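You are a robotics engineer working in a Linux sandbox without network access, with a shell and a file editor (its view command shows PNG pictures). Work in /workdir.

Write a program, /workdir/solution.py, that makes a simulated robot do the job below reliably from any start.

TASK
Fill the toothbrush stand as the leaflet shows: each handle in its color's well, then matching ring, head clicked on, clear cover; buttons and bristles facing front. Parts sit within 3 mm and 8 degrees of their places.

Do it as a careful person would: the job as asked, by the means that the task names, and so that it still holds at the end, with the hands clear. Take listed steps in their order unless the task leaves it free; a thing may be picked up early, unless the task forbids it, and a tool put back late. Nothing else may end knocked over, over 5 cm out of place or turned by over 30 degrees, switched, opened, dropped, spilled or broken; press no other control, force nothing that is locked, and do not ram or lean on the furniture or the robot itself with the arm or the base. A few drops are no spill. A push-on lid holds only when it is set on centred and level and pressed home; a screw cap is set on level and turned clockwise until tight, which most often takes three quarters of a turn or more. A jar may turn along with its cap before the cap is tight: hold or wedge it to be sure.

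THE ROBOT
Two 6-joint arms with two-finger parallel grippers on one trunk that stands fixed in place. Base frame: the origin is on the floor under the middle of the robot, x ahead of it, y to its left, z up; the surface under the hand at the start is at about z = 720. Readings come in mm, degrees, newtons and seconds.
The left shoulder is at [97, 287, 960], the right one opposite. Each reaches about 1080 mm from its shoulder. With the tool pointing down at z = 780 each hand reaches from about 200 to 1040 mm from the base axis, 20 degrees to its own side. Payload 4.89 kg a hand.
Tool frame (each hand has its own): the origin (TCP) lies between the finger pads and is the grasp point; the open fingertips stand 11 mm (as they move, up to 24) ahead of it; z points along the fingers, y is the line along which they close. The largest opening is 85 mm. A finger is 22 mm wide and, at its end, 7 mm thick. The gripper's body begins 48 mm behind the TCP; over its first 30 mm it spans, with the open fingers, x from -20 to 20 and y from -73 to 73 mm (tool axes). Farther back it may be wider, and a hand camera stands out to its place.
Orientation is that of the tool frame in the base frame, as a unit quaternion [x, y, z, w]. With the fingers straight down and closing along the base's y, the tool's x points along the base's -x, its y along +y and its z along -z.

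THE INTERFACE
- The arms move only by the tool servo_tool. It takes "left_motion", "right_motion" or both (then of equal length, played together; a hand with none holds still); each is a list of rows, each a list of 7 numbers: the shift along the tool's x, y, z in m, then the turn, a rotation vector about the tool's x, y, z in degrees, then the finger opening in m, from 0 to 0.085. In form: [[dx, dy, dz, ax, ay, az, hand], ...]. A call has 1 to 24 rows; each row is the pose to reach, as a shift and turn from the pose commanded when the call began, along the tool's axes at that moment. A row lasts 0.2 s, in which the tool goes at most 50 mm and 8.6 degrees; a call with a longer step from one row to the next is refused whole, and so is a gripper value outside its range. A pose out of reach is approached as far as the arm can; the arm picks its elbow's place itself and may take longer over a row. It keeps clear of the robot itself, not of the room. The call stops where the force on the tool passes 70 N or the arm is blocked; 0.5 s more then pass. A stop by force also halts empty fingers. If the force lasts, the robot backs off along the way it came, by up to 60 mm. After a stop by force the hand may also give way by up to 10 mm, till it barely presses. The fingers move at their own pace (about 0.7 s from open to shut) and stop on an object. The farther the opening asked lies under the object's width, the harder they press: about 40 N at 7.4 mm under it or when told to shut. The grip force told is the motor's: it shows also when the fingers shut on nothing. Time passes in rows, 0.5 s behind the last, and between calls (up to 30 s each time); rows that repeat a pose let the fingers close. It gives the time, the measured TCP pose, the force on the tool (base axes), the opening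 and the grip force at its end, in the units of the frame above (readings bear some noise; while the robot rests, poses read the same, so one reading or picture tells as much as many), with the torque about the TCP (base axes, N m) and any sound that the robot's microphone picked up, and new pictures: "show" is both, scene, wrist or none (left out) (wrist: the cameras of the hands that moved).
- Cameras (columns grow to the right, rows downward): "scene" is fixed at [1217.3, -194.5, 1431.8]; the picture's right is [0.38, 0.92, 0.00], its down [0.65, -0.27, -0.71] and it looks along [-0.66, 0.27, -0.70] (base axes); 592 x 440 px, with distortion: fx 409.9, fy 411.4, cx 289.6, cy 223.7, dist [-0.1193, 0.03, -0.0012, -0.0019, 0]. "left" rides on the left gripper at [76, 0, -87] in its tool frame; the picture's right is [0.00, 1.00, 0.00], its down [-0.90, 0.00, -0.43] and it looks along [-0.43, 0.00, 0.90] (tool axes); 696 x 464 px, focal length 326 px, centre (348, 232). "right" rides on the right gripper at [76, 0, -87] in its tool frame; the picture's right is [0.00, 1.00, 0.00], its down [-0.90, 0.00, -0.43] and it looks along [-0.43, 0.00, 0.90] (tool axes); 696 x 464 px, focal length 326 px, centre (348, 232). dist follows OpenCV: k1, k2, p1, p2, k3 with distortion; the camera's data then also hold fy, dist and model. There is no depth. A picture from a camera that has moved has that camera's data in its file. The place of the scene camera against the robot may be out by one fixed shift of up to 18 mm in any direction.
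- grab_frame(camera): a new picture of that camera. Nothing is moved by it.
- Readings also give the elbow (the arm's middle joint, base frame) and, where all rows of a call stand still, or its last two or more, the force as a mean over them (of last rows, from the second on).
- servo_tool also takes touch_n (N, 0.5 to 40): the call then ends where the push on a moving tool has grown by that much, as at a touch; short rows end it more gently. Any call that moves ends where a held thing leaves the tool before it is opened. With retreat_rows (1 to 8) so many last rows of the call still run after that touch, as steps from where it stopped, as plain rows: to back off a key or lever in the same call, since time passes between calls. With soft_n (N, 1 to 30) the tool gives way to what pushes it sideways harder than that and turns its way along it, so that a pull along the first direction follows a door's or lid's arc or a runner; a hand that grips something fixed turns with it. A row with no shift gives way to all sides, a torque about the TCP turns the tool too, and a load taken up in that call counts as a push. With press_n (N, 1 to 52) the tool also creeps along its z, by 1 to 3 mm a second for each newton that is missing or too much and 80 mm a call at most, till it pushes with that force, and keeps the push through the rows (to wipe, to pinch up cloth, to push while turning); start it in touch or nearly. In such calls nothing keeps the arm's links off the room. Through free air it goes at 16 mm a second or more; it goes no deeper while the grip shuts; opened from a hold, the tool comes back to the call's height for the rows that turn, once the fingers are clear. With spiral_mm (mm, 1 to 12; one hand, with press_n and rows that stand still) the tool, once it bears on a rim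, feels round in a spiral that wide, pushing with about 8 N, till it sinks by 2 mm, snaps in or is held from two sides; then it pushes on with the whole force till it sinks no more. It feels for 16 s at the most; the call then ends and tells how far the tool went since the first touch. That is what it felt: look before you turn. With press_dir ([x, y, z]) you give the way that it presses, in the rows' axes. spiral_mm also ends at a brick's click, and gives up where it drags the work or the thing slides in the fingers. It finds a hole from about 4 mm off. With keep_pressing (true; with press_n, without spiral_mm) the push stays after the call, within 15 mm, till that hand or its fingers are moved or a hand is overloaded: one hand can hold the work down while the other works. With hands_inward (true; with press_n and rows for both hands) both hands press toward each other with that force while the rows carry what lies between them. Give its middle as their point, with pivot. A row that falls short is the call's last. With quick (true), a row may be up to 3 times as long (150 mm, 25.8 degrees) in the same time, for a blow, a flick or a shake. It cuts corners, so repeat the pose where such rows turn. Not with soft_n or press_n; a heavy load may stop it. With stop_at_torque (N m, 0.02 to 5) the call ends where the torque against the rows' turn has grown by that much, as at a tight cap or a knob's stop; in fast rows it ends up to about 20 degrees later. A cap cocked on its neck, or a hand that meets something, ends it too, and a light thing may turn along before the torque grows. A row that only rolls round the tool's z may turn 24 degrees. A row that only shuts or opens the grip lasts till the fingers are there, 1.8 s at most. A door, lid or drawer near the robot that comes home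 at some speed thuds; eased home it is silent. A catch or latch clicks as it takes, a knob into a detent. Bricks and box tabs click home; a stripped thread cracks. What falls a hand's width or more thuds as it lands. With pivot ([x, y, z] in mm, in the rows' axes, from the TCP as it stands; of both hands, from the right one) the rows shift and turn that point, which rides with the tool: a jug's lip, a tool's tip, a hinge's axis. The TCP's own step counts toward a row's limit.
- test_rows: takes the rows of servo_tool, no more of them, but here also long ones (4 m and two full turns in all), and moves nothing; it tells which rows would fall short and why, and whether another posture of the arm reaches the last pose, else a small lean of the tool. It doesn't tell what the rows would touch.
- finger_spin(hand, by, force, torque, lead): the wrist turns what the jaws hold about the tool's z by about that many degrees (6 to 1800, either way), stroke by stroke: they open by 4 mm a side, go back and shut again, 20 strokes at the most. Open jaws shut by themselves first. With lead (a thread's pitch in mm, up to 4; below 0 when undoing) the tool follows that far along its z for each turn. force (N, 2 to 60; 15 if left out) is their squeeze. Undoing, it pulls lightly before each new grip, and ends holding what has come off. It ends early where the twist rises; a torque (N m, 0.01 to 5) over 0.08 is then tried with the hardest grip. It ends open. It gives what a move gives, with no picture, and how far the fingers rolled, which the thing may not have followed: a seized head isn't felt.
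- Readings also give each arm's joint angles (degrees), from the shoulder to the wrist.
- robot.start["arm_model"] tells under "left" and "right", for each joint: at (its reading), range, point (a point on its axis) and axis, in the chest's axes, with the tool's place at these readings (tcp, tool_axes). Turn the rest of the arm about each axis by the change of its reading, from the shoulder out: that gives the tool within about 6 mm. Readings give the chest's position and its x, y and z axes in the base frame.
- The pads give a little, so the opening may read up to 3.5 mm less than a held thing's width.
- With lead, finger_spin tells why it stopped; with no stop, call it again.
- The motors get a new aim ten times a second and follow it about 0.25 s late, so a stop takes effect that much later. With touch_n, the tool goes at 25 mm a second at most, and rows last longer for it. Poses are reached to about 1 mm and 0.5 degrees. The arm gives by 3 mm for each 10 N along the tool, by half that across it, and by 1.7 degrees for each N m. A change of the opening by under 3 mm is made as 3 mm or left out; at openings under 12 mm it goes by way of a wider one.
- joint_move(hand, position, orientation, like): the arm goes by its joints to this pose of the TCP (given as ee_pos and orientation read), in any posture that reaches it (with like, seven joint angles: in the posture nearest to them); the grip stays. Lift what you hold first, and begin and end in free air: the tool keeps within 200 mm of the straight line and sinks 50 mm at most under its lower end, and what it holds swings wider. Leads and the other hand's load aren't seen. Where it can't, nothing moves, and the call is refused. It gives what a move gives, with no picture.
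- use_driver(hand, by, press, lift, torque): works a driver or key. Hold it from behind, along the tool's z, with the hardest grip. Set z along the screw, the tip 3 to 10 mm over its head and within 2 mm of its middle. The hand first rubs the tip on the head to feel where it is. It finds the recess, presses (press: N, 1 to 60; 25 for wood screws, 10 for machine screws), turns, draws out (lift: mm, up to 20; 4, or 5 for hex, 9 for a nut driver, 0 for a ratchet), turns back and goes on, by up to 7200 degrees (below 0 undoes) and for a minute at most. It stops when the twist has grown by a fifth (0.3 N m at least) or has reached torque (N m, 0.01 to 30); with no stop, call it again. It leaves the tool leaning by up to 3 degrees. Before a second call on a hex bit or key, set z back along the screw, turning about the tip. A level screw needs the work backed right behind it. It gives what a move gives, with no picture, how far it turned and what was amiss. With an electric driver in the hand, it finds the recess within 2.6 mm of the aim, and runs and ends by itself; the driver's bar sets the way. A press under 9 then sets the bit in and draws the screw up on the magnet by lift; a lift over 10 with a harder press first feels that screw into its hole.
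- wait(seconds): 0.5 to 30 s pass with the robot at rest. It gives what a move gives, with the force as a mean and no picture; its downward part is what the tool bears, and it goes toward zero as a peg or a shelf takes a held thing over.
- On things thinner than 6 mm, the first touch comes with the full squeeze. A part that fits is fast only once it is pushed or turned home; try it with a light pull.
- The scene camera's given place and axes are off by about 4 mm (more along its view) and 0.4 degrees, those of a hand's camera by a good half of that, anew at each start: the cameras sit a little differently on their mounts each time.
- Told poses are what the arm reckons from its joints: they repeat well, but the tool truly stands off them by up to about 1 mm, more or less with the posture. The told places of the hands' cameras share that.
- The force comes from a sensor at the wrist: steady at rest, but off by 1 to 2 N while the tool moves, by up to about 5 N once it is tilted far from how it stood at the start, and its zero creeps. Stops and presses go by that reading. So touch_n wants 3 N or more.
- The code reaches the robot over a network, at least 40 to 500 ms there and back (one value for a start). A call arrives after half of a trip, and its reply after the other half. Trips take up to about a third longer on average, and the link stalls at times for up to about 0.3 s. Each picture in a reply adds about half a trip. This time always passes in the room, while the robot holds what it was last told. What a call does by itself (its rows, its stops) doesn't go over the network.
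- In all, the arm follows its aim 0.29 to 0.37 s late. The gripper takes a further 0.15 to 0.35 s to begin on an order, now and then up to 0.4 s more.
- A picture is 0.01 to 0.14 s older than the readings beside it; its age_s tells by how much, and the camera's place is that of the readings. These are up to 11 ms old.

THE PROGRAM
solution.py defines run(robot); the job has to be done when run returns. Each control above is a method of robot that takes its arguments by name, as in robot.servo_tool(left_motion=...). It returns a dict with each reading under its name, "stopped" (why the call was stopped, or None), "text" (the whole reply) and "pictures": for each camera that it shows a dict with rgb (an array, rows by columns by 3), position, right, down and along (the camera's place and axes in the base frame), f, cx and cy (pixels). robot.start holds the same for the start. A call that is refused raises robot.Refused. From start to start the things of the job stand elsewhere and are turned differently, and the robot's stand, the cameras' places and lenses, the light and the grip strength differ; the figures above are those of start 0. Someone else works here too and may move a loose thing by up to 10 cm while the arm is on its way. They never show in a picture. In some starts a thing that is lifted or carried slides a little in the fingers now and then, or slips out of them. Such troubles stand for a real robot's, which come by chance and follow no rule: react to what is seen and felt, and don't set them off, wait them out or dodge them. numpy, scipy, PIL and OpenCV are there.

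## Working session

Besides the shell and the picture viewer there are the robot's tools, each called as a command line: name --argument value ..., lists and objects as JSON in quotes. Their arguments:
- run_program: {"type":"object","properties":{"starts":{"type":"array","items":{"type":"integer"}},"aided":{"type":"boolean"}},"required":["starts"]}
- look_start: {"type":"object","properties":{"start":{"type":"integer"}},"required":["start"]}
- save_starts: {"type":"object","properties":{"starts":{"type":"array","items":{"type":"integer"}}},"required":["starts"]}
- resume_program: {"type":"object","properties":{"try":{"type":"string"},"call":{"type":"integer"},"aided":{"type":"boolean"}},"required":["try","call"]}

Start 0 reads:
t: 0.0
left_ee_pos: [613.0, 433.4, 1001.6]
left_orientation: [0.001, 1.0, 0.0, 0.0]
left_contact_force: [0.0, 0.0, 0.0]
left_ft_torque: [0.0, 0.0, 0.0]
left_grip_width: 85.1
left_finger_force: 0.0
left_joint angles: [-15.4, 9.4, 0.0, 100.9, 110.2, 90.0, -15.4]
left_elbow: [129.2, 432.0, 1378.8]
right_ee_pos: [535.2, -168.0, 1022.9]
right_orientation: [0.0, 1.0, 0.0, 0.001]
right_contact_force: [0.0, 0.0, 0.0]
right_ft_torque: [0.0, 0.0, 0.0]
right_grip_width: 85.1
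right_finger_force: 0.0
right_joint angles: [13.5, 6.3, 0.0, 101.1, 107.5, 90.0, 13.6]
right_elbow: [104.0, -402.1, 1381.9]
chest position: [-0.1, 0.1, 960.0]
chest axes: [[1.0, -0.0004, 0.0], [0.0004, 1.0, 0.0], [0.0, 0.0, 1.0]]
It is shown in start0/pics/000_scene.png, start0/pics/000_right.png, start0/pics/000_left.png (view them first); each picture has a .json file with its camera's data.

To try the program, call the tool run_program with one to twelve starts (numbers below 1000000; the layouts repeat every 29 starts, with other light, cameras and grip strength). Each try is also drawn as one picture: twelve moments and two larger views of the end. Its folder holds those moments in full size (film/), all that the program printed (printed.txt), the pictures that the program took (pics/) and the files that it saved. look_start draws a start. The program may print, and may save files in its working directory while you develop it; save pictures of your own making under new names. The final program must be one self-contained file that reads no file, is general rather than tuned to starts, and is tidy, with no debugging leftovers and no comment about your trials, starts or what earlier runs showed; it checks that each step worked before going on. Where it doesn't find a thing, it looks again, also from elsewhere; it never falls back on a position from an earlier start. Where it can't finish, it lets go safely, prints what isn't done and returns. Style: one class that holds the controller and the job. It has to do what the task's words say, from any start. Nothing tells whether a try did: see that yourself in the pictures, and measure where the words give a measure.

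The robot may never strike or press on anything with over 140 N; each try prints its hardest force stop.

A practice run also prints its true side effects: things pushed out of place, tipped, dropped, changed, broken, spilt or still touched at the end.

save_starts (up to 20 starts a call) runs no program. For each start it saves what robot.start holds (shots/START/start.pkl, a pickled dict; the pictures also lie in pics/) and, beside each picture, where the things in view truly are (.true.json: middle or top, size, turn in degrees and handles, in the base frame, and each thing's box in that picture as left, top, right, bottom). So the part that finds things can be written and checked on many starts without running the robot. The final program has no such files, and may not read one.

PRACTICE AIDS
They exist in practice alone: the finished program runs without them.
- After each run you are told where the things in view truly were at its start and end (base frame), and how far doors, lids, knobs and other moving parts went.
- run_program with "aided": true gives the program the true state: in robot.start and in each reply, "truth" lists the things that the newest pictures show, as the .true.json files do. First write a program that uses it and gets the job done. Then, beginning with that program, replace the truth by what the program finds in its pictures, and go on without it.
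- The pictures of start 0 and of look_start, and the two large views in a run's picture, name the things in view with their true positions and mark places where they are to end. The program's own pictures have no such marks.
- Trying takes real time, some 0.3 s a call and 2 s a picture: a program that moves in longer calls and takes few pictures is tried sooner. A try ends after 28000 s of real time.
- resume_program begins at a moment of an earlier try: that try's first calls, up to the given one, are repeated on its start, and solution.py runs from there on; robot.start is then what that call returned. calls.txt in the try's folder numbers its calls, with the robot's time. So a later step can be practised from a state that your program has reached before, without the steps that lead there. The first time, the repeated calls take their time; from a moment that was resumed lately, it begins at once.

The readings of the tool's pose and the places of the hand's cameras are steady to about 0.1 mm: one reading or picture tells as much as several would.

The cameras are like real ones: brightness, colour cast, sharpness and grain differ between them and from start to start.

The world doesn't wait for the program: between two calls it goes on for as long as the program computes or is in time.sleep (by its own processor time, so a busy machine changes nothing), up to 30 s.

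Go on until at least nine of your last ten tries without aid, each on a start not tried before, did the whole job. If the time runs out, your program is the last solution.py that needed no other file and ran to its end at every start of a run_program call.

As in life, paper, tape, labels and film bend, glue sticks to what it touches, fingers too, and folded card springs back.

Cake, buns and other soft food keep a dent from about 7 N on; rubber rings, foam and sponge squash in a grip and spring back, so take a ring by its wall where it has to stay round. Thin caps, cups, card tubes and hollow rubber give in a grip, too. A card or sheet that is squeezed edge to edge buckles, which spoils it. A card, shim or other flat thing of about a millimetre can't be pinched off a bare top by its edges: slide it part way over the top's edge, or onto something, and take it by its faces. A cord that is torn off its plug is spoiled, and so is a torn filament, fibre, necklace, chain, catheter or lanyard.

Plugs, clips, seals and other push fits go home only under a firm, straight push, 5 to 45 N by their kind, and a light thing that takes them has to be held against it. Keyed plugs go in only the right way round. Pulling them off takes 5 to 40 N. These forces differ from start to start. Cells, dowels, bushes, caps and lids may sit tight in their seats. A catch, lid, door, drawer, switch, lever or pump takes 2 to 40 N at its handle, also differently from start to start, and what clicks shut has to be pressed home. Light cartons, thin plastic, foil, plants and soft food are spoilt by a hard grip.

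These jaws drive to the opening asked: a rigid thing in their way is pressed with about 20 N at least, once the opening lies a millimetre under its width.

```bash
cd /workdir; ls -laR . | head -60; cat start0/pics/*.json | head -150; nproc; free -g; python3 -V; python3 -c "import cv2, numpy, scipy; print(cv2.__version__, numpy.__version__, scipy.__version__)"
```

```text
.:
total 16
drwxr-xr-x  4 agent agent 4096 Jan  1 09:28 .
drwxr-xr-x 22 root  root  4096 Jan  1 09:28 ..
drwxr-xr-x  2 agent agent 4096 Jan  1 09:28 pics
drwxr-xr-x  3 agent agent 4096 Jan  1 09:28 start0

./pics:
total 8
drwxr-xr-x 2 agent agent 4096 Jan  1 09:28 .
drwxr-xr-x 4 agent agent 4096 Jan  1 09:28 ..

./start0:
total 12
drwxr-xr-x 3 agent agent 4096 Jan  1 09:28 .
drwxr-xr-x 4 agent agent 4096 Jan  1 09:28 ..
drwxr-xr-x 2 agent agent 4096 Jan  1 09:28 pics

./start0/pics:
total 1424
drwxr-xr-x 2 agent agent   4096 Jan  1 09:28 .
drwxr-xr-x 3 agent agent   4096 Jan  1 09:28 ..
-rw-r--r-- 1 agent agent    194 Jan  1  1970 000_left.json
-rw-r--r-- 1 agent agent 433442 Jan  1  1970 000_left.png
-rw-r--r-- 1 agent agent    193 Jan  1  1970 000_right.json
-rw-r--r-- 1 agent agent 567428 Jan  1  1970 000_right.png
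-rw-r--r-- 1 agent agent    273 Jan  1  1970 000_scene.json
-rw-r--r-- 1 agent agent 431630 Jan  1  1970 000_scene.png
{"position": [538.1, 433.6, 1088.0], "right": [0.0021, 1.0, -0.0003], "down": [0.9032, -0.0018, 0.4292], "along": [0.4292, -0.0012, -0.9032], "f": 326.0, "cx": 348.0, "cy": 232.0, "age_s": 0.03}{"position": [459.1, -166.6, 1111.1], "right": [0.0018, 1.0, -0.0], "down": [0.9026, -0.0016, 0.4305], "along": [0.4305, -0.0008, -0.9026], "f": 326.0, "cx": 348.0, "cy": 232.0, "age_s": 0.043}{"position": [1217.3, -194.5, 1431.8], "right": [0.3821, 0.9241, 0.0], "down": [0.6506, -0.269, -0.7102], "along": [-0.6563, 0.2714, -0.704], "f": 409.9, "cx": 289.6, "cy": 223.7, "fy": 411.4, "dist": [-0.1193, 0.03, -0.0012, -0.0019, 0], "model": "radial", "age_s": 0.027}2
               total        used        free      shared  buff/cache   available
Mem:               3           0           3           0           0           3
Swap:              0           0           0
Python 3.13.15
4.12.0 2.3.5 1.16.1
```

View /workdir/start0/pics/000_scene.png

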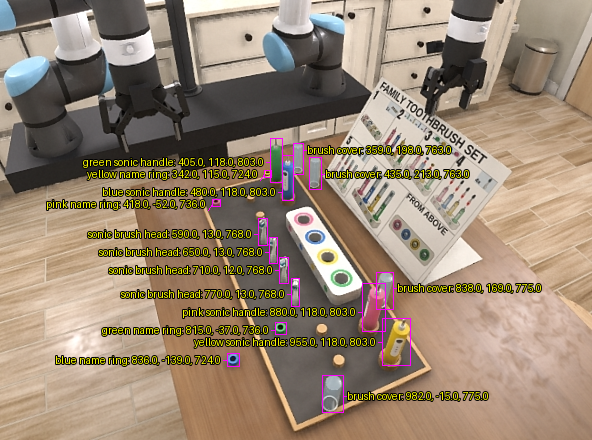

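View /workdir/start0/pics/000_right.png

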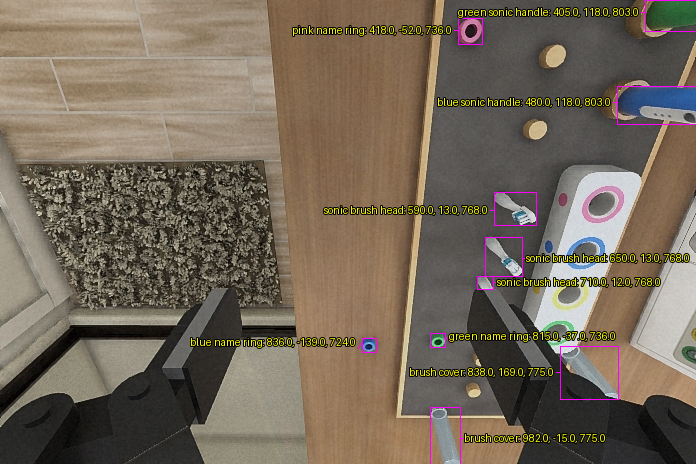

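View /workdir/start0/pics/000_left.png

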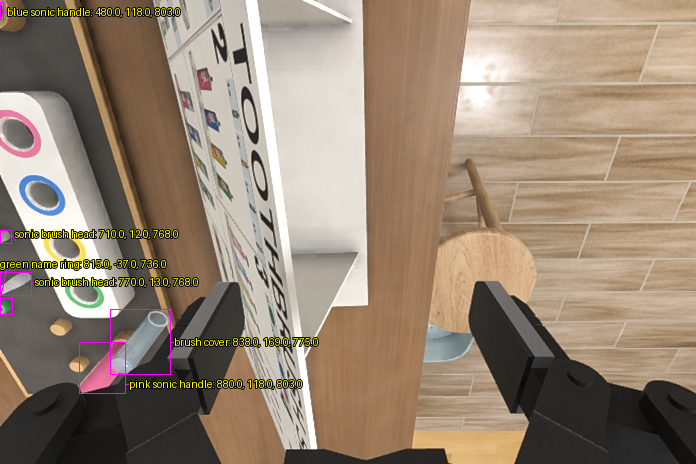

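save_starts --starts '[0,1,2,3,4,5,6,7,8,9,10,11,12,13,14,15,16,17,18,19]'

```text
shots/0: start.pkl, pics/000_scene.true.json, pics/000_right.true.json, pics/000_left.true.json
shots/1: start.pkl, pics/000_scene.true.json, pics/000_right.true.json, pics/000_left.true.json
shots/2: start.pkl, pics/000_scene.true.json, pics/000_right.true.json, pics/000_left.true.json
shots/3: start.pkl, pics/000_scene.true.json, pics/000_right.true.json, pics/000_left.true.json
shots/4: start.pkl, pics/000_scene.true.json, pics/000_right.true.json, pics/000_left.true.json
shots/5: start.pkl, pics/000_scene.true.json, pics/000_right.true.json, pics/000_left.true.json
shots/6: start.pkl, pics/000_scene.true.json, pics/000_right.true.json, pics/000_left.true.json
shots/7: start.pkl, pics/000_scene.true.json, pics/000_right.true.json, pics/000_left.true.json
shots/8: start.pkl, pics/000_scene.true.json, pics/000_right.true.json, pics/000_left.true.json
shots/9: start.pkl, pics/000_scene.true.json, pics/000_right.true.json, pics/000_left.true.json
shots/10: start.pkl, pics/000_scene.true.json, pics/000_right.true.json, pics/000_left.true.json
shots/11: start.pkl, pics/000_scene.true.json, pics/000_right.true.json, pics/000_left.true.json
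shots/12: start.pkl, pics/000_scene.true.json, pics/000_right.true.json, pics/000_left.true.json
shots/13: start.pkl, pics/000_scene.true.json, pics/000_right.true.json, pics/000_left.true.json
shots/14: start.pkl, pics/000_scene.true.json, pics/000_right.true.json, pics/000_left.true.json
shots/15: start.pkl, pics/000_scene.true.json, pics/000_right.true.json, pics/000_left.true.json
shots/16: start.pkl, pics/000_scene.true.json, pics/000_right.true.json, pics/000_left.true.json
shots/17: start.pkl, pics/000_scene.true.json, pics/000_right.true.json, pics/000_left.true.json
shots/18: start.pkl, pics/000_scene.true.json, pics/000_right.true.json, pics/000_left.true.json
shots/19: start.pkl, pics/000_scene.true.json, pics/000_right.true.json, pics/000_left.true.json
```

look_start --start 1

```text
t: 0.0
left_ee_pos: [525.1, 314.6, 1036.4]
left_orientation: [0.001, 1.0, 0.0, 0.0]
left_contact_force: [0.0, 0.0, 0.0]
left_ft_torque: [0.0, 0.0, 0.0]
left_grip_width: 85.0
left_finger_force: 0.1
left_joint angles: [-3.6, -2.7, 0.0, 108.4, 105.7, 90.0, -3.6]
left_elbow: [40.8, 412.0, 1384.9]
right_ee_pos: [678.5, -229.1, 1004.2]
right_orientation: [0.001, 1.0, 0.0, 0.0]
right_contact_force: [0.0, 0.0, 0.0]
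right_ft_torque: [0.0, 0.0, 0.0]
right_grip_width: 85.0
right_finger_force: 0.0
right_joint angles: [5.2, 21.7, 0.0, 84.4, 106.1, 90.0, 5.3]
right_elbow: [214.8, -399.0, 1354.9]
chest position: [0.0, -0.1, 960.1]
chest axes: [[1.0, -0.0004, 0.0], [0.0004, 1.0, 0.0], [0.0, 0.0, 1.0]]
pictures: runs/002_start1/pics/000_scene.png, runs/002_start1/pics/000_right.png, runs/002_start1/pics/000_left.png
```

```bash
cd /workdir; cat shots/0/pics/000_scene.true.json; echo; python3 -c "
import pickle
s=pickle.load(open('shots/0/start.pkl','rb'))
for k,v in s.items():
    if k=='pictures':
        for c,p in v.items(): print(c,{a:(b if a!='rgb' else b.shape) for a,b in p.items()})
    else: print(k,':',v)
"
```

```text
{"time_s": 0.0, "things": [{"name": "pink sonic handle", "centre": [880.0, 118.0, 803.0], "size": [27.0, 27.0, 141.0], "yaw": -30.0, "tilt": 0, "foot_top_z": [732.0, 873.0], "box": [362, 283, 385, 331]}, {"name": "pink name ring", "centre": [418.0, -52.0, 736.0], "size": [21.0, 20.0, 8.0], "yaw": -86.0, "tilt": 0, "foot_top_z": [732.0, 740.0], "box": [212, 199, 220, 206]}, {"name": "brush cover", "centre": [435.0, 213.0, 763.0], "size": [27.0, 26.0, 86.0], "yaw": 174.0, "tilt": 0, "foot_top_z": [720.0, 806.0], "box": [309, 157, 321, 189]}, {"name": "blue sonic handle", "centre": [480.0, 118.0, 803.0], "size": [27.0, 27.0, 141.0], "yaw": 40.0, "tilt": 0, "foot_top_z": [732.0, 873.0], "box": [282, 155, 293, 200]}, {"name": "blue name ring", "centre": [836.0, -139.0, 724.0], "size": [21.0, 20.0, 8.0], "yaw": 175.0, "tilt": 0, "foot_top_z": [720.0, 728.0], "box": [227, 353, 239, 366]}, {"name": "brush cover", "centre": [359.0, 198.0, 763.0], "size": [27.0, 26.0, 86.0], "yaw": 30.0, "tilt": 0, "foot_top_z": [720.0, 806.0], "box": [293, 143, 303, 174]}, {"name": "yellow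 sonic handle", "centre": [955.0, 118.0, 803.0], "size": [27.0, 27.0, 141.0], "yaw": 60.0, "tilt": 0, "foot_top_z": [732.0, 873.0], "box": [382, 318, 410, 365]}, {"name": "yellow name ring", "centre": [342.0, 115.0, 724.0], "size": [21.0, 20.0, 8.0], "yaw": -77.0, "tilt": 0, "foot_top_z": [720.0, 728.0], "box": [264, 170, 271, 177]}, {"name": "brush cover", "centre": [838.0, 169.0, 775.0], "size": [27.0, 26.0, 86.0], "yaw": 101.0, "tilt": 0, "foot_top_z": [732.0, 818.0], "box": [376, 272, 393, 309]}, {"name": "green sonic handle", "centre": [405.0, 118.0, 803.0], "size": [27.0, 27.0, 141.0], "yaw": -55.0, "tilt": 0, "foot_top_z": [732.0, 873.0], "box": [270, 138, 282, 182]}, {"name": "green name ring", "centre": [815.0, -37.0, 736.0], "size": [21.0, 20.0, 8.0], "yaw": 0.0, "tilt": 0, "foot_top_z": [732.0, 740.0], "box": [275, 322, 286, 334]}, {"name": "brush cover", "centre": [982.0, -15.0, 775.0], "size": [27.0, 26.0, 86.0], "yaw": 59.0, "tilt": 0, "foot_top_z": [732.0, 818.0], "box": [322, 375, 343, 412]}, {"name": "sonic brush head", "centre": [590.0, 13.0, 768.0], "size": [14.0, 14.0, 72.0], "yaw": 25.0, "tilt": 0, "foot_top_z": [732.0, 804.0], "box": [258, 218, 267, 245]}, {"name": "sonic brush head", "centre": [650.0, 13.0, 768.0], "size": [14.0, 14.0, 72.0], "yaw": -40.0, "tilt": 0, "foot_top_z": [732.0, 804.0], "box": [269, 237, 277, 263]}, {"name": "sonic brush head", "centre": [710.0, 12.0, 768.0], "size": [14.0, 14.0, 72.0], "yaw": 10.0, "tilt": 0, "foot_top_z": [732.0, 804.0], "box": [279, 257, 288, 283]}, {"name": "sonic brush head", "centre": [770.0, 13.0, 768.0], "size": [14.0, 14.0, 72.0], "yaw": 55.0, "tilt": 0, "foot_top_z": [732.0, 804.0], "box": [291, 278, 299, 306]}]}
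stopped : None
text : t: 0.0
left_ee_pos: [613.0, 433.4, 1001.6]
left_orientation: [0.001, 1.0, 0.0, 0.0]
left_contact_force: [0.0, 0.0, 0.0]
left_ft_torque: [0.0, 0.0, 0.0]
left_grip_width: 85.1
left_finger_force: 0.0
left_joint angles: [-15.4, 9.4, 0.0, 100.9, 110.2, 90.0, -15.4]
left_elbow: [129.2, 432.0, 1378.8]
right_ee_pos: [535.2, -168.0, 1022.9]
right_orientation: [0.0, 1.0, 0.0, 0.001]
right_contact_force: [0.0, 0.0, 0.0]
right_ft_torque: [0.0, 0.0, 0.0]
right_grip_width: 85.1
right_finger_force: 0.0
right_joint angles: [13.5, 6.3, 0.0, 101.1, 107.5, 90.0, 13.6]
right_elbow: [104.0, -402.1, 1381.9]
chest position: [-0.1, 0.1, 960.0]
chest axes: [[1.0, -0.0004, 0.0], [0.0004, 1.0, 0.0], [0.0, 0.0, 1.0]]
t : 0.0
left_ee_pos : [613.0, 433.4, 1001.6]
left_orientation : [0.001, 1.0, 0.0, 0.0]
left_contact_force : [0.0, 0.0, 0.0]
left_ft_torque : [0.0, 0.0, 0.0]
left_grip_width : 85.1
left_finger_force : 0.0
left_joint angles : [-15.4, 9.4, 0.0, 100.9, 110.2, 90.0, -15.4]
left_elbow : [129.2, 432.0, 1378.8]
right_ee_pos : [535.2, -168.0, 1022.9]
right_orientation : [0.0, 1.0, 0.0, 0.001]
right_contact_force : [0.0, 0.0, 0.0]
right_ft_torque : [0.0, 0.0, 0.0]
right_grip_width : 85.1
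right_finger_force : 0.0
right_joint angles : [13.5, 6.3, 0.0, 101.1, 107.5, 90.0, 13.6]
right_elbow : [104.0, -402.1, 1381.9]
chest position : [-0.1, 0.1, 960.0]
chest axes : [[1.0, -0.0004, 0.0], [0.0004, 1.0, 0.0], [0.0, 0.0, 1.0]]
scene {'position': array([1217.3, -194.5, 1431.8]), 'right': array([0.3821, 0.9241, 0.    ]), 'down': array([ 0.6506, -0.269 , -0.7102]), 'along': array([-0.6563,  0.2714, -0.704 ]), 'f': 409.9, 'cx': 289.6, 'cy': 223.7, 'fy': 411.4, 'dist': array([-0.1193,  0.03  , -0.0012, -0.0019,  0.    ]), 'model': 'radial', 'age_s': 0.027, 'rgb': (440, 592, 3)}
right {'position': array([ 459.1, -166.6, 1111.1]), 'right': array([ 0.0018,  1.    , -0.    ]), 'down': array([ 0.9026, -0.0016,  0.4305]), 'along': array([ 4.305e-01, -8.000e-04, -9.026e-01]), 'f': 326.0, 'cx': 348.0, 'cy': 232.0, 'age_s': 0.043, 'rgb': (464, 696, 3)}
left {'position': array([ 538.1,  433.6, 1088. ]), 'right': array([ 2.1e-03,  1.0e+00, -3.0e-04]), 'down': array([ 0.9032, -0.0018,  0.4292]), 'along': array([ 0.4292, -0.0012, -0.9032]), 'f': 326.0, 'cx': 348.0, 'cy': 232.0, 'age_s': 0.03, 'rgb': (464, 696, 3)}
arm_model : {'left': {'at': [-15.41, 9.36, 0.0, 100.89, 110.23, 90.02, -15.45], 'range': [[-170.0, 170.0], [-95.0, 112.0], [0.0, 0.0], [2.0, 164.0], [-66.0, 273.0], [-170.0, 170.0], [-175.0, 175.0]], 'point': [[60.0, 420.0, 0.0], [96.7, 287.0, 0.0], [96.7, 287.0, 0.0], [128.5, 431.6, 419.3], [483.1, 529.3, 283.7], [516.8, 406.9, 283.7], [613.1, 433.5, 183.6]], 'axis': [[0.0, 0.0, -1.0], [-0.2656, 0.9641, 0.0], [0.0, 0.0, 0.0], [-0.2656, 0.9641, 0.0], [0.2656, -0.9641, 0.0], [0.9641, 0.2656, -0.0004], [0.0005, -0.0003, 1.0]], 'slides': [False, False, False, False, False, False, False], 'tcp': [613.1, 433.5, 41.6], 'tool_axes': [[-1.0, 0.0007, 0.0005], [0.0007, 1.0, 0.0003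], [-0.0005, 0.0003, -1.0]]}, 'right': {'at': [13.54, 6.32, 0.0, 101.12, 107.53, 89.99, 13.57], 'range': [[-170.0, 170.0], [-95.0, 112.0], [0.0, 0.0], [2.0, 164.0], [-66.0, 273.0], [-170.0, 170.0], [-175.0, 175.0]], 'point': [[60.0, -420.0, 0.0], [27.7, -285.8, 0.0], [27.7, -285.8, 0.0], [103.9, -402.2, 422.4], [467.4, -314.7, 304.9], [437.7, -191.2, 304.9], [535.1, -167.7, 205.0]], 'axis': [[0.0, 0.0, 1.0], [-0.2342, 0.9722, 0.0], [0.0, 0.0, 0.0], [-0.2342, 0.9722, 0.0], [0.2342, -0.9722, 0.0], [-0.9722, -0.2342, -0.0015], [0.0014, 0.0006, -1.0]], 'slides': [False, False, False, False, False, False, False], 'tcp': [535.2, -167.6, 63.0], 'tool_axes': [[-1.0, 0.0004, -0.0014], [0.0004, 1.0, 0.0006], [0.0014, 0.0006, -1.0]]}}
```

View /workdir/runs/002_start1/pics/000_scene.png

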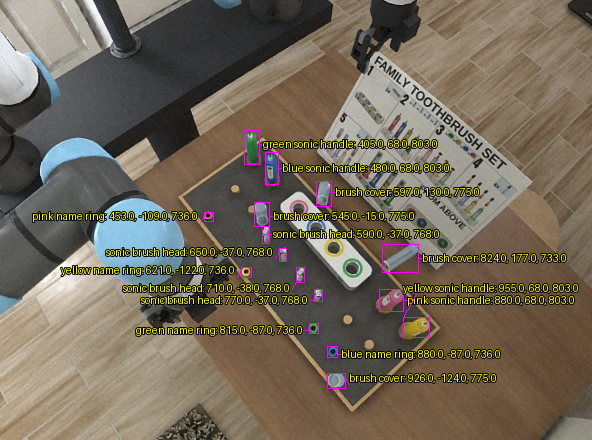

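save_starts --starts '[20,21,22,23,24,25,26,27,28,29,30,31,32,33,34,35,36,37,38,39]'

```text
shots/20: start.pkl, pics/000_scene.true.json, pics/000_right.true.json, pics/000_left.true.json
shots/21: start.pkl, pics/000_scene.true.json, pics/000_right.true.json, pics/000_left.true.json
shots/22: start.pkl, pics/000_scene.true.json, pics/000_right.true.json, pics/000_left.true.json
shots/23: start.pkl, pics/000_scene.true.json, pics/000_right.true.json, pics/000_left.true.json
shots/24: start.pkl, pics/000_scene.true.json, pics/000_right.true.json, pics/000_left.true.json
shots/25: start.pkl, pics/000_scene.true.json, pics/000_right.true.json, pics/000_left.true.json
shots/26: start.pkl, pics/000_scene.true.json, pics/000_right.true.json, pics/000_left.true.json
shots/27: start.pkl, pics/000_scene.true.json, pics/000_right.true.json, pics/000_left.true.json
shots/28: start.pkl, pics/000_scene.true.json, pics/000_right.true.json, pics/000_left.true.json
shots/29: start.pkl, pics/000_scene.true.json, pics/000_right.true.json, pics/000_left.true.json
shots/30: start.pkl, pics/000_scene.true.json, pics/000_right.true.json, pics/000_left.true.json
shots/31: start.pkl, pics/000_scene.true.json, pics/000_right.true.json, pics/000_left.true.json
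shots/32: start.pkl, pics/000_scene.true.json, pics/000_right.true.json, pics/000_left.true.json
shots/33: start.pkl, pics/000_scene.true.json, pics/000_right.true.json, pics/000_left.true.json
shots/34: start.pkl, pics/000_scene.true.json, pics/000_right.true.json, pics/000_left.true.json
shots/35: start.pkl, pics/000_scene.true.json, pics/000_right.true.json, pics/000_left.true.json
shots/36: start.pkl, pics/000_scene.true.json, pics/000_right.true.json, pics/000_left.true.json
shots/37: start.pkl, pics/000_scene.true.json, pics/000_right.true.json, pics/000_left.true.json
shots/38: start.pkl, pics/000_scene.true.json, pics/000_right.true.json, pics/000_left.true.json
shots/39: start.pkl, pics/000_scene.true.json, pics/000_right.true.json, pics/000_left.true.json
```

```bash
cd /workdir; cat > tab.py <<'E'
import json,pickle,sys
for s in map(int,sys.argv[1:]):
    th={}
    for c in ['scene','left','right']:
        for t in json.load(open(f'shots/{s}/pics/000_{c}.true.json'))['things']:
            th[(t['name'],tuple(t['centre']))]=t
    st=pickle.load(open(f'shots/{s}/start.pkl','rb'))
    print('== ',s,len(th),'cam',st['pictures']['scene']['position'],st['pictures']['scene']['rgb'].shape,round(st['pictures']['scene']['f']),st['pictures']['left']['f'],st['pictures']['left']['rgb'].shape,'L',st['left_ee_pos'],'R',st['right_ee_pos'], st['chest position'])
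    for key,ab in [('handle','H'),('head','B'),('ring','R'),('cover','C')]:
        print('  ',ab,'; '.join(f"{t['name'][0] if ab in 'HR' else ''} {t['centre'][0]:.0f},{t['centre'][1]:.0f},{t['centre'][2]:.0f} y{t['yaw']:.0f}"+(f" T{t['tilt']}" if t['tilt'] else '') for k,t in sorted(th.items(),key=lambda k:k[0][1]) if key in k[0]))
E
python3 tab.py $(seq 0 19)
```

```text
==  0 16 cam [1217.3 -194.5 1431.8] (440, 592, 3) 410 326.0 (464, 696, 3) L [613.0, 433.4, 1001.6] R [535.2, -168.0, 1022.9] [-0.1, 0.1, 960.0]
   H g 405,118,803 y-55; b 480,118,803 y40; p 880,118,803 y-30; y 955,118,803 y60
   B  590,13,768 y25;  650,13,768 y-40;  710,12,768 y10;  770,13,768 y55
   R y 342,115,724 y-77; p 418,-52,736 y-86; g 815,-37,736 y0; b 836,-139,724 y175
   C  359,198,763 y30;  435,213,763 y174;  838,169,775 y101;  982,-15,775 y59
==  1 16 cam [ 868.  -191.7 1655.3] (440, 592, 3) 408 326.0 (464, 696, 3) L [525.1, 314.6, 1036.4] R [678.5, -229.1, 1004.2] [0.0, -0.1, 960.1]
   H g 405,68,803 y-55; b 480,68,803 y40; p 880,68,803 y-30; y 955,68,803 y60
   B  590,-37,768 y25;  650,-37,768 y-40;  710,-38,768 y10;  770,-37,768 y55
   R p 453,-109,736 y127; y 621,-122,736 y16; g 815,-87,736 y0; b 880,-87,736 y0
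   C  545,-15,775 y-107;  597,130,775 y69;  824,177,733 y-8 T90;  926,-124,775 y-150
==  2 16 cam [1098.  -364.4 1477. ] (440, 592, 3) 450 326.0 (464, 696, 3) L [667.2, 373.8, 1064.4] R [640.0, -301.5, 1089.7] [0.0, 0.0, 960.1]
   H g 405,68,803 y-55; b 480,68,803 y40; p 880,68,803 y-30; y 955,68,803 y60
   B  590,-37,768 y25;  650,-37,768 y-40;  710,-38,768 y10;  770,-37,768 y55
   R y 375,-107,736 y153; p 549,-149,724 y-129; g 815,-87,736 y0; b 879,-119,736 y35
   C  505,163,763 y23;  548,-62,775 y-14;  618,-120,775 y120;  848,175,739 y-1 T83
==  3 16 cam [ 384.6 -255.7 1667.1] (440, 592, 3) 402 326.0 (464, 696, 3) L [583.7, 241.8, 1049.7] R [660.6, -298.0, 1000.1] [0.0, 0.0, 959.9]
   H g 405,-32,803 y-55; b 480,-32,803 y40; p 880,-32,803 y-30; y 955,-32,803 y60
   B  590,-137,768 y25;  650,-137,768 y-40;  710,-138,768 y10;  770,-137,768 y55
   R y 483,-263,724 y-148 T180; p 548,-251,724 y79; g 815,-187,736 y0; b 875,-218,736 y-26
   C  374,-181,775 y150;  446,-160,775 y20;  803,29,775 y-98;  955,-174,775 y29
==  4 16 cam [ 567.3 -292.5 1655.3] (440, 592, 3) 476 326.0 (464, 696, 3) L [536.5, 162.4, 1035.7] R [624.6, -355.2, 1061.9] [-0.1, 0.0, 959.8]
   H g 405,-32,803 y-55; b 480,-32,803 y40; p 880,-32,803 y-30; y 955,-32,803 y60
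   B  590,-137,768 y25;  650,-137,768 y-40;  710,-137,768 y10;  770,-137,768 y55
   R p 508,-231,736 y-58; y 605,-219,736 y-120; g 815,-187,736 y0; b 874,-216,736 y-40
   C  409,-147,775 y-34;  512,75,743 y-12 T77;  850,-117,775 y0;  957,-191,775 y20
==  5 16 cam [ 875.3 -199.2 1668.9] (440, 592, 3) 450 326.0 (464, 696, 3) L [569.4, 310.0, 1050.2] R [528.4, -186.3, 1067.1] [0.0, 0.1, 960.0]
   H g 405,68,803 y-55; b 480,68,803 y40; p 880,68,803 y-30; y 955,68,803 y60
   B  590,-37,768 y25;  650,-37,768 y-40;  710,-37,768 y10;  770,-37,768 y55
   R y 391,-143,730 y180 T53; p 553,-160,724 y-34 T180; b 803,-201,724 y-8; g 815,-87,736 y0
   C  437,-59,775 y102;  528,165,763 y150;  764,176,745 y11 T74;  912,132,775 y139
==  6 16 cam [ 857.6 -177.8 1664.2] (440, 592, 3) 418 326.0 (464, 696, 3) L [553.6, 370.4, 1049.4] R [552.1, -96.7, 1069.8] [0.1, 0.0, 959.9]
   H g 405,118,803 y-55; b 480,118,803 y40; p 880,118,803 y-30; y 955,118,803 y60
   B  590,13,768 y25;  650,13,768 y-40;  710,12,768 y10;  770,13,768 y55
   R y 412,-67,736 y27; p 512,-100,724 y-107; b 861,-15,736 y-31; g 874,-94,731 y65 T55
   C  487,6,775 y-158;  491,232,733 y-2 T90;  598,-83,775 y-45;  948,-49,775 y102
==  7 16 cam [ 688.6 -131.3 1689.1] (440, 592, 3) 496 326.0 (464, 696, 3) L [648.9, 416.6, 1071.9] R [539.3, -154.4, 1031.8] [0.1, 0.1, 960.0]
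   H g 405,168,803 y-55; b 480,168,803 y40; p 880,168,803 y-30; y 955,168,803 y60
   B  590,63,768 y25;  650,63,768 y-40;  710,62,768 y10;  770,63,768 y55
   R p 409,-8,736 y-130; y 586,-23,736 y91; g 815,13,736 y0; b 878,-31,736 y179
   C  382,81,775 y-83;  488,42,775 y31;  711,277,733 y11 T90;  922,30,775 y-55
==  8 16 cam [1129.9 -157.7 1563.4] (440, 592, 3) 450 326.0 (464, 696, 3) L [626.9, 248.8, 1082.1] R [523.1, -201.7, 1036.7] [0.0, -0.1, 960.0]
   H g 405,68,803 y-55; b 480,68,803 y40; p 880,68,803 y-30; y 955,68,803 y60
   B  590,-37,768 y25;  650,-37,768 y-40;  710,-38,768 y10;  770,-37,768 y55
   R y 437,-128,736 y57; p 607,-136,736 y-136; g 839,-183,724 y76; b 858,-95,736 y-18
   C  439,124,775 y0;  534,-71,775 y-56;  762,131,775 y-175;  898,17,775 y-9
==  9 16 cam [ 706.9 -180.3 1671.5] (440, 592, 3) 515 326.0 (464, 696, 3) L [572.2, 353.7, 985.4] R [714.6, -309.0, 984.8] [0.2, -0.1, 960.2]
   H g 405,68,803 y-55; b 480,68,803 y40; p 880,68,803 y-30; y 955,68,803 y60
   B  590,-37,768 y25;  650,-37,768 y-40;  710,-38,768 y10;  770,-37,768 y55
   R p 450,-109,736 y-80; y 516,-151,724 y107; g 815,-87,736 y0; b 880,-87,736 y0
   C  466,115,775 y-100;  601,166,763 y-159;  899,125,775 y-144;  931,-82,775 y54
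==  10 16 cam [ 809.  -305.2 1679.4] (440, 592, 3) 452 326.0 (464, 696, 3) L [513.1, 225.6, 990.3] R [610.5, -216.0, 1041.4] [-0.1, -0.1, 960.2]
   H g 405,18,803 y-55; b 480,18,803 y40; p 880,18,803 y-30; y 955,18,803 y60
   B  590,-87,768 y25;  650,-87,768 y-40;  710,-88,768 y10;  770,-87,768 y55
   R y 517,-199,724 y64; p 567,-193,731 y105 T54; g 815,-137,736 y0; b 880,-137,736 y0
   C  375,129,733 y0 T90;  594,-130,775 y40;  775,134,733 y2 T90;  831,141,733 y-1 T90
==  11 16 cam [ 568.8 -290.1 1667.5] (440, 592, 3) 470 326.0 (464, 696, 3) L [690.8, 340.1, 992.0] R [618.9, -329.2, 1051.4] [0.0, -0.1, 959.7]
   H g 455,18,803 y-55; b 530,18,803 y40; p 930,18,803 y-30; y 1005,18,803 y60
   B  640,-87,768 y25;  700,-87,768 y-40;  760,-88,768 y10;  820,-87,768 y55
   R p 453,-193,731 y29 T52; y 494,-173,736 y40; g 865,-137,736 y0; b 915,-231,724 y-93
   C  487,-108,775 y35;  573,97,763 y-70;  760,78,775 y3;  937,126,733 y-179 T90
==  12 16 cam [1089.3 -247.  1551.7] (440, 592, 3) 418 326.0 (464, 696, 3) L [641.9, 330.8, 986.6] R [679.5, -335.7, 985.1] [0.0, 0.0, 960.0]
   H g 405,18,803 y-55; b 480,18,803 y40; p 880,18,803 y-30; y 955,18,803 y60
   B  590,-87,768 y25;  650,-87,768 y-40;  710,-88,768 y10;  770,-87,768 y55
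   R p 343,-81,724 y-71; y 461,-159,736 y23; g 815,-137,736 y0; b 858,-196,730 y154 T42
   C  431,124,747 y-14 T70;  449,-101,775 y-147;  910,-178,775 y74;  918,-114,775 y-74
==  13 16 cam [ 833.5 -421.6 1977.3] (440, 592, 3) 543 326.0 (464, 696, 3) L [531.6, 279.6, 1039.0] R [614.8, -176.6, 1041.9] [0.0, 0.2, 960.1]
   H g 405,68,803 y-55; b 480,68,803 y40; p 880,68,803 y-30; y 955,68,803 y60
   B  590,-37,768 y25;  650,-37,768 y-40;  710,-38,768 y10;  770,-37,768 y55
   R y 397,-125,736 y-144; p 609,-109,736 y76; g 815,-87,736 y0; b 880,-87,736 y0
   C  484,0,775 y11;  535,179,733 y0 T90;  850,-17,775 y0;  948,-75,775 y149
==  14 16 cam [ 501.6 -101.9 1650.1] (440, 592, 3) 435 326.0 (464, 696, 3) L [507.7, 353.1, 1046.2] R [545.0, -131.2, 1054.7] [0.0, 0.1, 960.0]
   H g 405,168,803 y-55; b 480,168,803 y40; p 880,168,803 y-30; y 955,168,803 y60
   B  590,63,768 y25;  650,63,768 y-40;  710,62,768 y10;  770,63,768 y55
   R p 480,-32,736 y-135; y 573,-3,736 y169; g 815,13,736 y0; b 880,13,736 y0
   C  421,226,775 y71;  539,272,749 y174 T68;  866,271,751 y-51 T64;  896,-36,775 y77
==  15 16 cam [ 731.9 -175.4 1676.2] (440, 592, 3) 470 326.0 (464, 696, 3) L [539.8, 267.9, 988.8] R [701.6, -220.9, 1002.3] [0.1, 0.0, 959.8]
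   H g 405,68,803 y-55; b 480,68,803 y40; p 880,68,803 y-30; y 955,68,803 y60
   B  590,-37,768 y25;  650,-37,768 y-40;  710,-38,768 y10;  770,-37,768 y55
   R p 509,-151,724 y-140; y 602,-99,736 y71; g 859,-151,724 y123; b 880,-87,736 y0
   C  394,-8,775 y-172;  541,128,775 y101;  875,2,775 y92;  941,-84,775 y24
==  16 16 cam [1134.7 -207.9 1580.9] (440, 592, 3) 419 326.0 (464, 696, 3) L [574.3, 244.6, 992.9] R [673.3, -281.2, 1031.1] [0.0, 0.1, 960.0]
   H g 405,68,803 y-55; b 480,68,803 y40; p 880,68,803 y-30; y 955,68,803 y60
   B  590,-37,768 y25;  650,-37,768 y-40;  710,-38,768 y10;  770,-37,768 y55
   R p 391,-125,736 y-25; y 523,-97,736 y102; g 815,-87,736 y0; b 880,-87,736 y0
   C  431,130,775 y103;  467,-10,775 y172;  892,-129,775 y-76;  969,-97,775 y148
==  17 16 cam [1100.1  -18.6 1592. ] (440, 592, 3) 418 326.0 (464, 696, 3) L [471.0, 383.2, 993.2] R [553.5, -87.5, 1088.1] [0.0, 0.0, 959.8]
   H g 405,168,803 y-55; b 480,168,803 y40; p 880,168,803 y-30; y 955,168,803 y60
   B  590,63,768 y25;  650,63,768 y-40;  710,62,768 y10;  770,63,768 y55
   R y 459,1,736 y-42; p 501,-36,736 y107; g 815,13,736 y0; b 880,13,736 y0
   C  329,269,733 y41 T90;  521,258,763 y-153;  861,231,775 y-129;  942,0,775 y-61
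==  18 16 cam [ 719.9 -280.4 1702.8] (440, 592, 3) 514 326.0 (464, 696, 3) L [682.0, 291.7, 1033.0] R [506.3, -240.6, 1089.3] [0.0, 0.1, 960.1]
   H g 455,18,803 y-55; b 530,18,803 y40; p 930,18,803 y-30; y 1005,18,803 y60
   B  640,-87,768 y25;  700,-87,768 y-40;  760,-88,768 y10;  820,-87,768 y55
   R p 454,-215,724 y56 T180; y 636,-157,736 y-172; g 865,-137,736 y0; b 930,-137,736 y0
   C  456,68,775 y-147;  634,127,737 y6 T86;  905,123,746 y129 T71;  909,-231,733 y176 T90
==  19 16 cam [ 577.9 -165.9 1705.9] (440, 592, 3) 447 326.0 (464, 696, 3) L [710.5, 326.1, 1000.5] R [522.0, -203.3, 1068.3] [-0.1, -0.1, 960.0]
   H g 405,68,803 y-55; b 480,68,803 y40; p 880,68,803 y-30; y 955,68,803 y60
   B  590,-37,768 y25;  650,-37,768 y-40;  710,-37,768 y10;  770,-37,768 y55
   R y 433,-143,731 y3 T53; p 545,-101,736 y175; g 848,-144,730 y-154 T47; b 871,-69,736 y165
   C  348,177,733 y-158 T90;  475,154,763 y63;  815,175,740 y133 T81;  850,-17,775 y0
```

```bash
cd /workdir; python3 tab.py $(seq 20 39); cat > mont.py <<'E'
import sys,cv2,numpy as np
out=sys.argv[1]; n=int(sys.argv[2]); fs=sys.argv[3:]
ims=[cv2.imread(f) for f in fs]
h=max(i.shape[0] for i in ims); w=max(i.shape[1] for i in ims)
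R=(len(ims)+n-1)//n
M=np.zeros((R*h,n*w,3),np.uint8)
for k,i in enumerate(ims):
    M[k//n*h:k//n*h+i.shape[0],k%n*w:k%n*w+i.shape[1]]=i
    cv2.putText(M,fs[k][-28:],(k%n*w+3,k//n*h+12),0,0.4,(0,255,255),1)
cv2.imwrite(out,M)
E
ls shots/2/pics; python3 mont.py /tmp/m.png 3 shots/{2,3,5,10,14,18}/pics/000_scene.png
```

```text
==  20 16 cam [ 856.3 -203.9 1691.4] (440, 592, 3) 431 326.0 (464, 696, 3) L [661.8, 286.3, 1045.4] R [566.2, -237.4, 984.8] [-0.1, -0.1, 960.1]
   H g 405,68,803 y-55; b 480,68,803 y40; p 880,68,803 y-30; y 955,68,803 y60
   B  590,-37,768 y25;  650,-37,768 y-40;  710,-38,768 y10;  770,-37,768 y55
   R y 516,-150,724 y101; p 602,-98,736 y-179; g 815,-87,736 y0; b 869,-111,736 y177
   C  311,-24,733 y-88 T90;  420,-39,775 y106;  792,169,754 y180 T57;  987,-87,775 y-69
==  21 16 cam [ 910.1 -384.3 2018.6] (440, 592, 3) 543 326.0 (464, 696, 3) L [566.1, 291.0, 1035.6] R [516.2, -217.4, 1073.0] [-0.2, 0.0, 960.0]
   H g 405,68,803 y-55; b 480,68,803 y40; p 880,68,803 y-30; y 955,68,803 y60
   B  590,-37,768 y25;  650,-37,768 y-40;  710,-38,768 y10;  770,-37,768 y55
   R y 438,-85,736 y171; p 679,139,731 y72 T53; g 815,-87,736 y0; b 861,-90,736 y-51
   C  384,-29,775 y-136;  527,154,763 y-124;  924,-47,775 y147;  952,-194,733 y0 T90
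==  22 16 cam [ 770.4 -174.6 1698.1] (440, 592, 3) 486 326.0 (464, 696, 3) L [660.8, 252.1, 1029.0] R [543.3, -138.9, 1017.6] [0.0, 0.0, 960.0]
   H g 405,68,803 y-55; b 480,68,803 y40; p 880,68,803 y-30; y 955,68,803 y60
   B  590,-37,768 y25;  650,-37,768 y-40;  710,-38,768 y10;  770,-37,768 y55
   R p 529,-97,736 y-143; g 815,-87,736 y0; b 879,-126,736 y-58
   C  381,3,775 y88;  471,189,733 y5 T90;  869,180,733 y-180 T90;  979,-105,775 y-111
==  23 16 cam [1136.4  -66.  1598.2] (440, 592, 3) 437 326.0 (464, 696, 3) L [546.4, 304.4, 1022.1] R [609.2, -111.2, 984.9] [-0.1, 0.0, 960.0]
   H g 405,168,803 y-55; b 480,168,803 y40; p 880,168,803 y-30; y 955,168,803 y60
   B  590,63,768 y25;  650,63,768 y-40;  710,62,768 y10;  770,63,768 y55
   R y 472,-31,736 y176; g 786,-94,724 y-12; b 880,13,736 y0
   C  312,242,733 y53 T90;  441,291,733 y-180 T90;  897,65,775 y72;  930,0,775 y3
==  24 16 cam [ 736.2 -190.2 1679.7] (440, 592, 3) 516 326.0 (464, 696, 3) L [576.8, 285.5, 1025.1] R [518.2, -213.2, 1051.9] [0.0, -0.0, 960.0]
   H g 405,68,803 y-55; b 480,68,803 y40; p 880,68,803 y-30; y 955,68,803 y60
   B  590,-37,768 y25;  650,-37,768 y-40;  710,-38,768 y10;  770,-37,768 y55
   R y 501,-93,736 y-48; p 525,-150,724 y-151; g 783,-197,724 y-97; b 880,-87,736 y0
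   C  395,-34,775 y44;  609,-79,775 y-37;  736,174,749 y11 T67;  963,-98,775 y71
==  25 16 cam [ 715.3  232.9 1736.9] (440, 592, 3) 470 326.0 (464, 696, 3) L [488.6, 609.9, 1042.9] R [470.4, 59.4, 1077.5] [0.0, -0.2, 959.9]
   H g 380,334,803 y-10; b 433,387,803 y85; p 716,670,803 y15; y 769,723,803 y105
   B  585,391,768 y70;  627,433,768 y5;  670,476,768 y55;  712,518,768 y100
   R p 592,261,736 y95; y 618,354,736 y44; g 779,515,736 y45; b 846,540,736 y15
   C  250,348,733 y-90 T90;  523,313,775 y-125;  580,698,733 y50 T90;  586,624,775 y-35
==  26 16 cam [ 606.2 -255.5 1760. ] (440, 592, 3) 533 326.0 (464, 696, 3) L [520.8, 207.4, 1079.0] R [542.6, -139.8, 1014.9] [0.1, 0.1, 960.0]
   H g 405,68,803 y-55; b 480,68,803 y40; p 880,68,803 y-30; y 955,68,803 y60
   B  590,-37,768 y25;  650,-37,768 y-40;  710,-38,768 y10;  770,-37,768 y55
   R p 485,-127,736 y-24; y 620,-144,730 y-120 T49; g 815,-87,736 y0; b 880,-87,736 y0
   C  313,130,733 y84 T90;  920,-17,775 y0;  950,-182,733 y-178 T90
==  27 16 cam [ 811.5 -269.  1674.9] (440, 592, 3) 474 326.0 (464, 696, 3) L [538.4, 254.9, 1032.9] R [549.8, -106.9, 1080.9] [0.1, 0.2, 959.9]
   H g 405,118,803 y-55; b 480,118,803 y40; p 880,118,803 y-30; y 955,118,803 y60
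   B  590,13,768 y25;  650,13,768 y-40;  710,12,768 y10;  770,13,768 y55
   R p 514,-79,736 y-33; y 593,-67,736 y-108; b 861,-141,724 y-112; g 861,-36,736 y-139
   C  401,209,763 y-133;  482,199,763 y-9;  917,240,733 y178 T90;  965,-72,775 y49
==  28 16 cam [1144.3 -509.1 1329.6] (440, 592, 3) 445 326.0 (464, 696, 3) L [666.2, 278.0, 1066.9] R [568.8, -261.4, 1052.8] [-0.1, -0.1, 960.0]
   H g 405,68,803 y-55; b 480,68,803 y40; p 880,68,803 y-30; y 955,68,803 y60
   B  590,-37,768 y25;  650,-37,768 y-40;  710,-38,768 y10;  770,-37,768 y55
   R p 525,-151,724 y-79; y 582,-112,736 y26; g 815,-87,736 y0; b 875,-198,724 y-105
   C  406,-76,775 y121;  618,129,775 y-136;  917,126,775 y115;  984,-65,775 y65
==  29 16 cam [ 241.9 -143.7 1564.2] (440, 592, 3) 436 326.0 (464, 696, 3) L [673.0, 446.8, 1059.3] R [679.8, -256.1, 991.4] [0.1, -0.2, 960.1]
   H g 405,118,803 y-55; b 480,118,803 y40; p 880,118,803 y-30; y 955,118,803 y60
   B  590,13,768 y25;  650,13,768 y-40;  710,12,768 y10;  770,13,768 y55
   R y 342,115,724 y-77; p 418,-52,736 y-86; g 815,-37,736 y0; b 836,-139,724 y175
   C  359,198,763 y30;  435,213,763 y174;  838,169,775 y101;  982,-15,775 y59
==  30 16 cam [ 841.8 -202.3 1658.2] (440, 592, 3) 447 326.0 (464, 696, 3) L [681.6, 380.0, 1040.0] R [590.4, -166.0, 1045.7] [-0.0, -0.2, 960.2]
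   H g 405,68,803 y-55; b 480,68,803 y40; p 880,68,803 y-30; y 955,68,803 y60
   B  590,-37,768 y25;  650,-37,768 y-40;  710,-38,768 y10;  770,-37,768 y55
   R p 453,-109,736 y127; y 621,-122,736 y16; g 815,-87,736 y0; b 880,-87,736 y0
   C  545,-15,775 y-107;  597,130,775 y69;  824,177,733 y-8 T90;  926,-124,775 y-150
==  31 16 cam [ 758.  -303.  1656.6] (440, 592, 3) 523 326.0 (464, 696, 3) L [667.2, 351.5, 1065.6] R [726.5, -342.7, 999.9] [-0.0, -0.0, 959.7]
   H g 405,68,803 y-55; b 480,68,803 y40; p 880,68,803 y-30; y 955,68,803 y60
   B  590,-37,768 y25;  650,-37,768 y-40;  710,-38,768 y10;  770,-37,768 y55
   R y 375,-107,736 y153; p 549,-149,724 y-129; g 815,-87,736 y0; b 879,-119,736 y35
   C  505,163,763 y23;  548,-62,775 y-14;  618,-120,775 y120;  848,175,739 y-1 T83
==  32 16 cam [ 637.8 -372.9 1676. ] (440, 592, 3) 505 326.0 (464, 696, 3) L [639.7, 238.1, 1078.6] R [583.8, -389.0, 1044.8] [0.1, 0.1, 959.9]
   H g 405,-32,803 y-55; b 480,-32,803 y40; p 880,-32,803 y-30; y 955,-32,803 y60
   B  590,-137,768 y25;  650,-137,768 y-40;  710,-137,768 y10;  770,-137,768 y55
   R y 483,-262,724 y-148 T180; p 548,-251,724 y79; g 815,-187,736 y0; b 875,-218,736 y-26
   C  374,-181,775 y150;  446,-160,775 y20;  803,29,775 y-98;  955,-174,775 y29
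==  33 16 cam [ 744.2 -277.4 1673.8] (440, 592, 3) 458 326.0 (464, 696, 3) L [537.7, 159.1, 1074.9] R [512.8, -225.4, 1034.1] [-0.1, 0.0, 959.9]
   H g 405,-32,803 y-55; b 480,-32,803 y40; p 880,-32,803 y-30; y 955,-32,803 y60
   B  590,-137,768 y25;  650,-137,768 y-40;  710,-138,768 y10;  770,-137,768 y55
   R p 508,-231,736 y-58; y 605,-219,736 y-120; g 815,-187,736 y0; b 874,-216,736 y-41
   C  409,-147,775 y-34;  512,74,743 y-12 T77;  850,-117,775 y0;  957,-191,775 y19
==  34 16 cam [ 846.6 -231.6 1669.1] (440, 592, 3) 458 326.0 (464, 696, 3) L [588.7, 346.8, 994.8] R [670.8, -267.8, 1072.1] [-0.0, -0.1, 959.9]
   H g 405,68,803 y-55; b 480,68,803 y40; p 880,68,803 y-30; y 955,68,803 y60
   B  590,-37,768 y25;  650,-37,768 y-40;  710,-38,768 y10;  770,-37,768 y55
   R y 391,-143,730 y180 T53; p 553,-160,724 y-34 T180; b 803,-202,724 y-8; g 815,-87,736 y0
   C  437,-59,775 y102;  528,165,763 y149;  764,176,745 y11 T74;  912,132,775 y139
==  35 16 cam [ 471.2 -125.  1671.8] (440, 592, 3) 406 326.0 (464, 696, 3) L [573.4, 289.1, 1062.8] R [535.5, -164.8, 1027.2] [-0.1, 0.1, 959.9]
   H g 405,118,803 y-55; b 480,118,803 y40; p 880,118,803 y-30; y 955,118,803 y60
   B  590,13,768 y25;  650,13,768 y-40;  710,12,768 y10;  770,13,768 y55
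   R y 412,-67,736 y27; p 512,-100,724 y-107; b 861,-15,736 y-31; g 874,-94,731 y65 T55
   C  487,6,775 y-158;  491,232,733 y-2 T90;  598,-83,775 y-45;  948,-49,775 y102
==  36 16 cam [ 752.7  -76.5 1692. ] (440, 592, 3) 484 326.0 (464, 696, 3) L [619.8, 355.9, 1041.4] R [549.3, -112.2, 1008.2] [0.0, 0.0, 959.9]
   H g 405,168,803 y-55; b 480,168,803 y40; p 880,168,803 y-30; y 955,168,803 y60
   B  590,63,768 y25;  650,63,768 y-40;  710,62,768 y10;  770,63,768 y55
   R p 409,-8,736 y-130; y 586,-23,736 y91; g 815,13,736 y0; b 878,-31,736 y179
   C  382,81,775 y-83;  488,42,775 y31;  711,277,733 y11 T90;  922,30,775 y-55
==  37 16 cam [ 712.1 -229.3 1686.6] (440, 592, 3) 543 326.0 (464, 696, 3) L [592.4, 231.7, 1029.3] R [693.8, -281.0, 1008.5] [-0.1, -0.1, 959.9]
   H g 405,68,803 y-55; b 480,68,803 y40; p 880,68,803 y-30; y 955,68,803 y60
   B  590,-37,768 y25;  650,-37,768 y-40;  710,-38,768 y10;  770,-37,768 y55
   R y 437,-128,736 y57; p 607,-136,736 y-136; g 839,-183,724 y76; b 858,-95,736 y-18
   C  439,124,775 y0;  534,-71,775 y-56;  762,131,775 y-175;  898,17,775 y-9
==  38 16 cam [ 872.7 -282.6 1978.8] (440, 592, 3) 543 326.0 (464, 696, 3) L [670.6, 328.4, 1058.4] R [534.2, -169.6, 1068.2] [0.3, 0.0, 960.0]
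   H g 405,68,803 y-55; b 480,68,803 y40; p 880,68,803 y-30; y 955,68,803 y60
   B  590,-37,768 y25;  650,-37,768 y-40;  710,-38,768 y10;  770,-37,768 y55
   R p 450,-109,736 y-80; y 516,-151,724 y107; g 815,-87,736 y0; b 880,-87,736 y0
   C  466,115,775 y-100;  601,166,763 y-159;  899,125,775 y-144;  931,-82,775 y54
==  39 16 cam [ 655.5 -259.4 1665.7] (440, 592, 3) 543 326.0 (464, 696, 3) L [633.8, 319.7, 1035.6] R [706.2, -336.3, 987.4] [-0.1, 0.0, 959.9]
   H g 405,18,803 y-55; b 480,18,803 y40; p 880,18,803 y-30; y 955,18,803 y60
   B  590,-87,768 y25;  650,-87,768 y-40;  710,-88,768 y10;  770,-87,768 y55
   R y 517,-199,724 y64; p 567,-193,731 y105 T54; g 815,-137,736 y0; b 880,-137,736 y0
   C  375,129,733 y0 T90;  594,-130,775 y40;  775,134,733 y2 T90;  831,141,733 y-1 T90
000_left.json
000_left.png
000_left.true.json
000_right.json
000_right.png
000_right.true.json
000_scene.json
000_scene.png
000_scene.true.json
```

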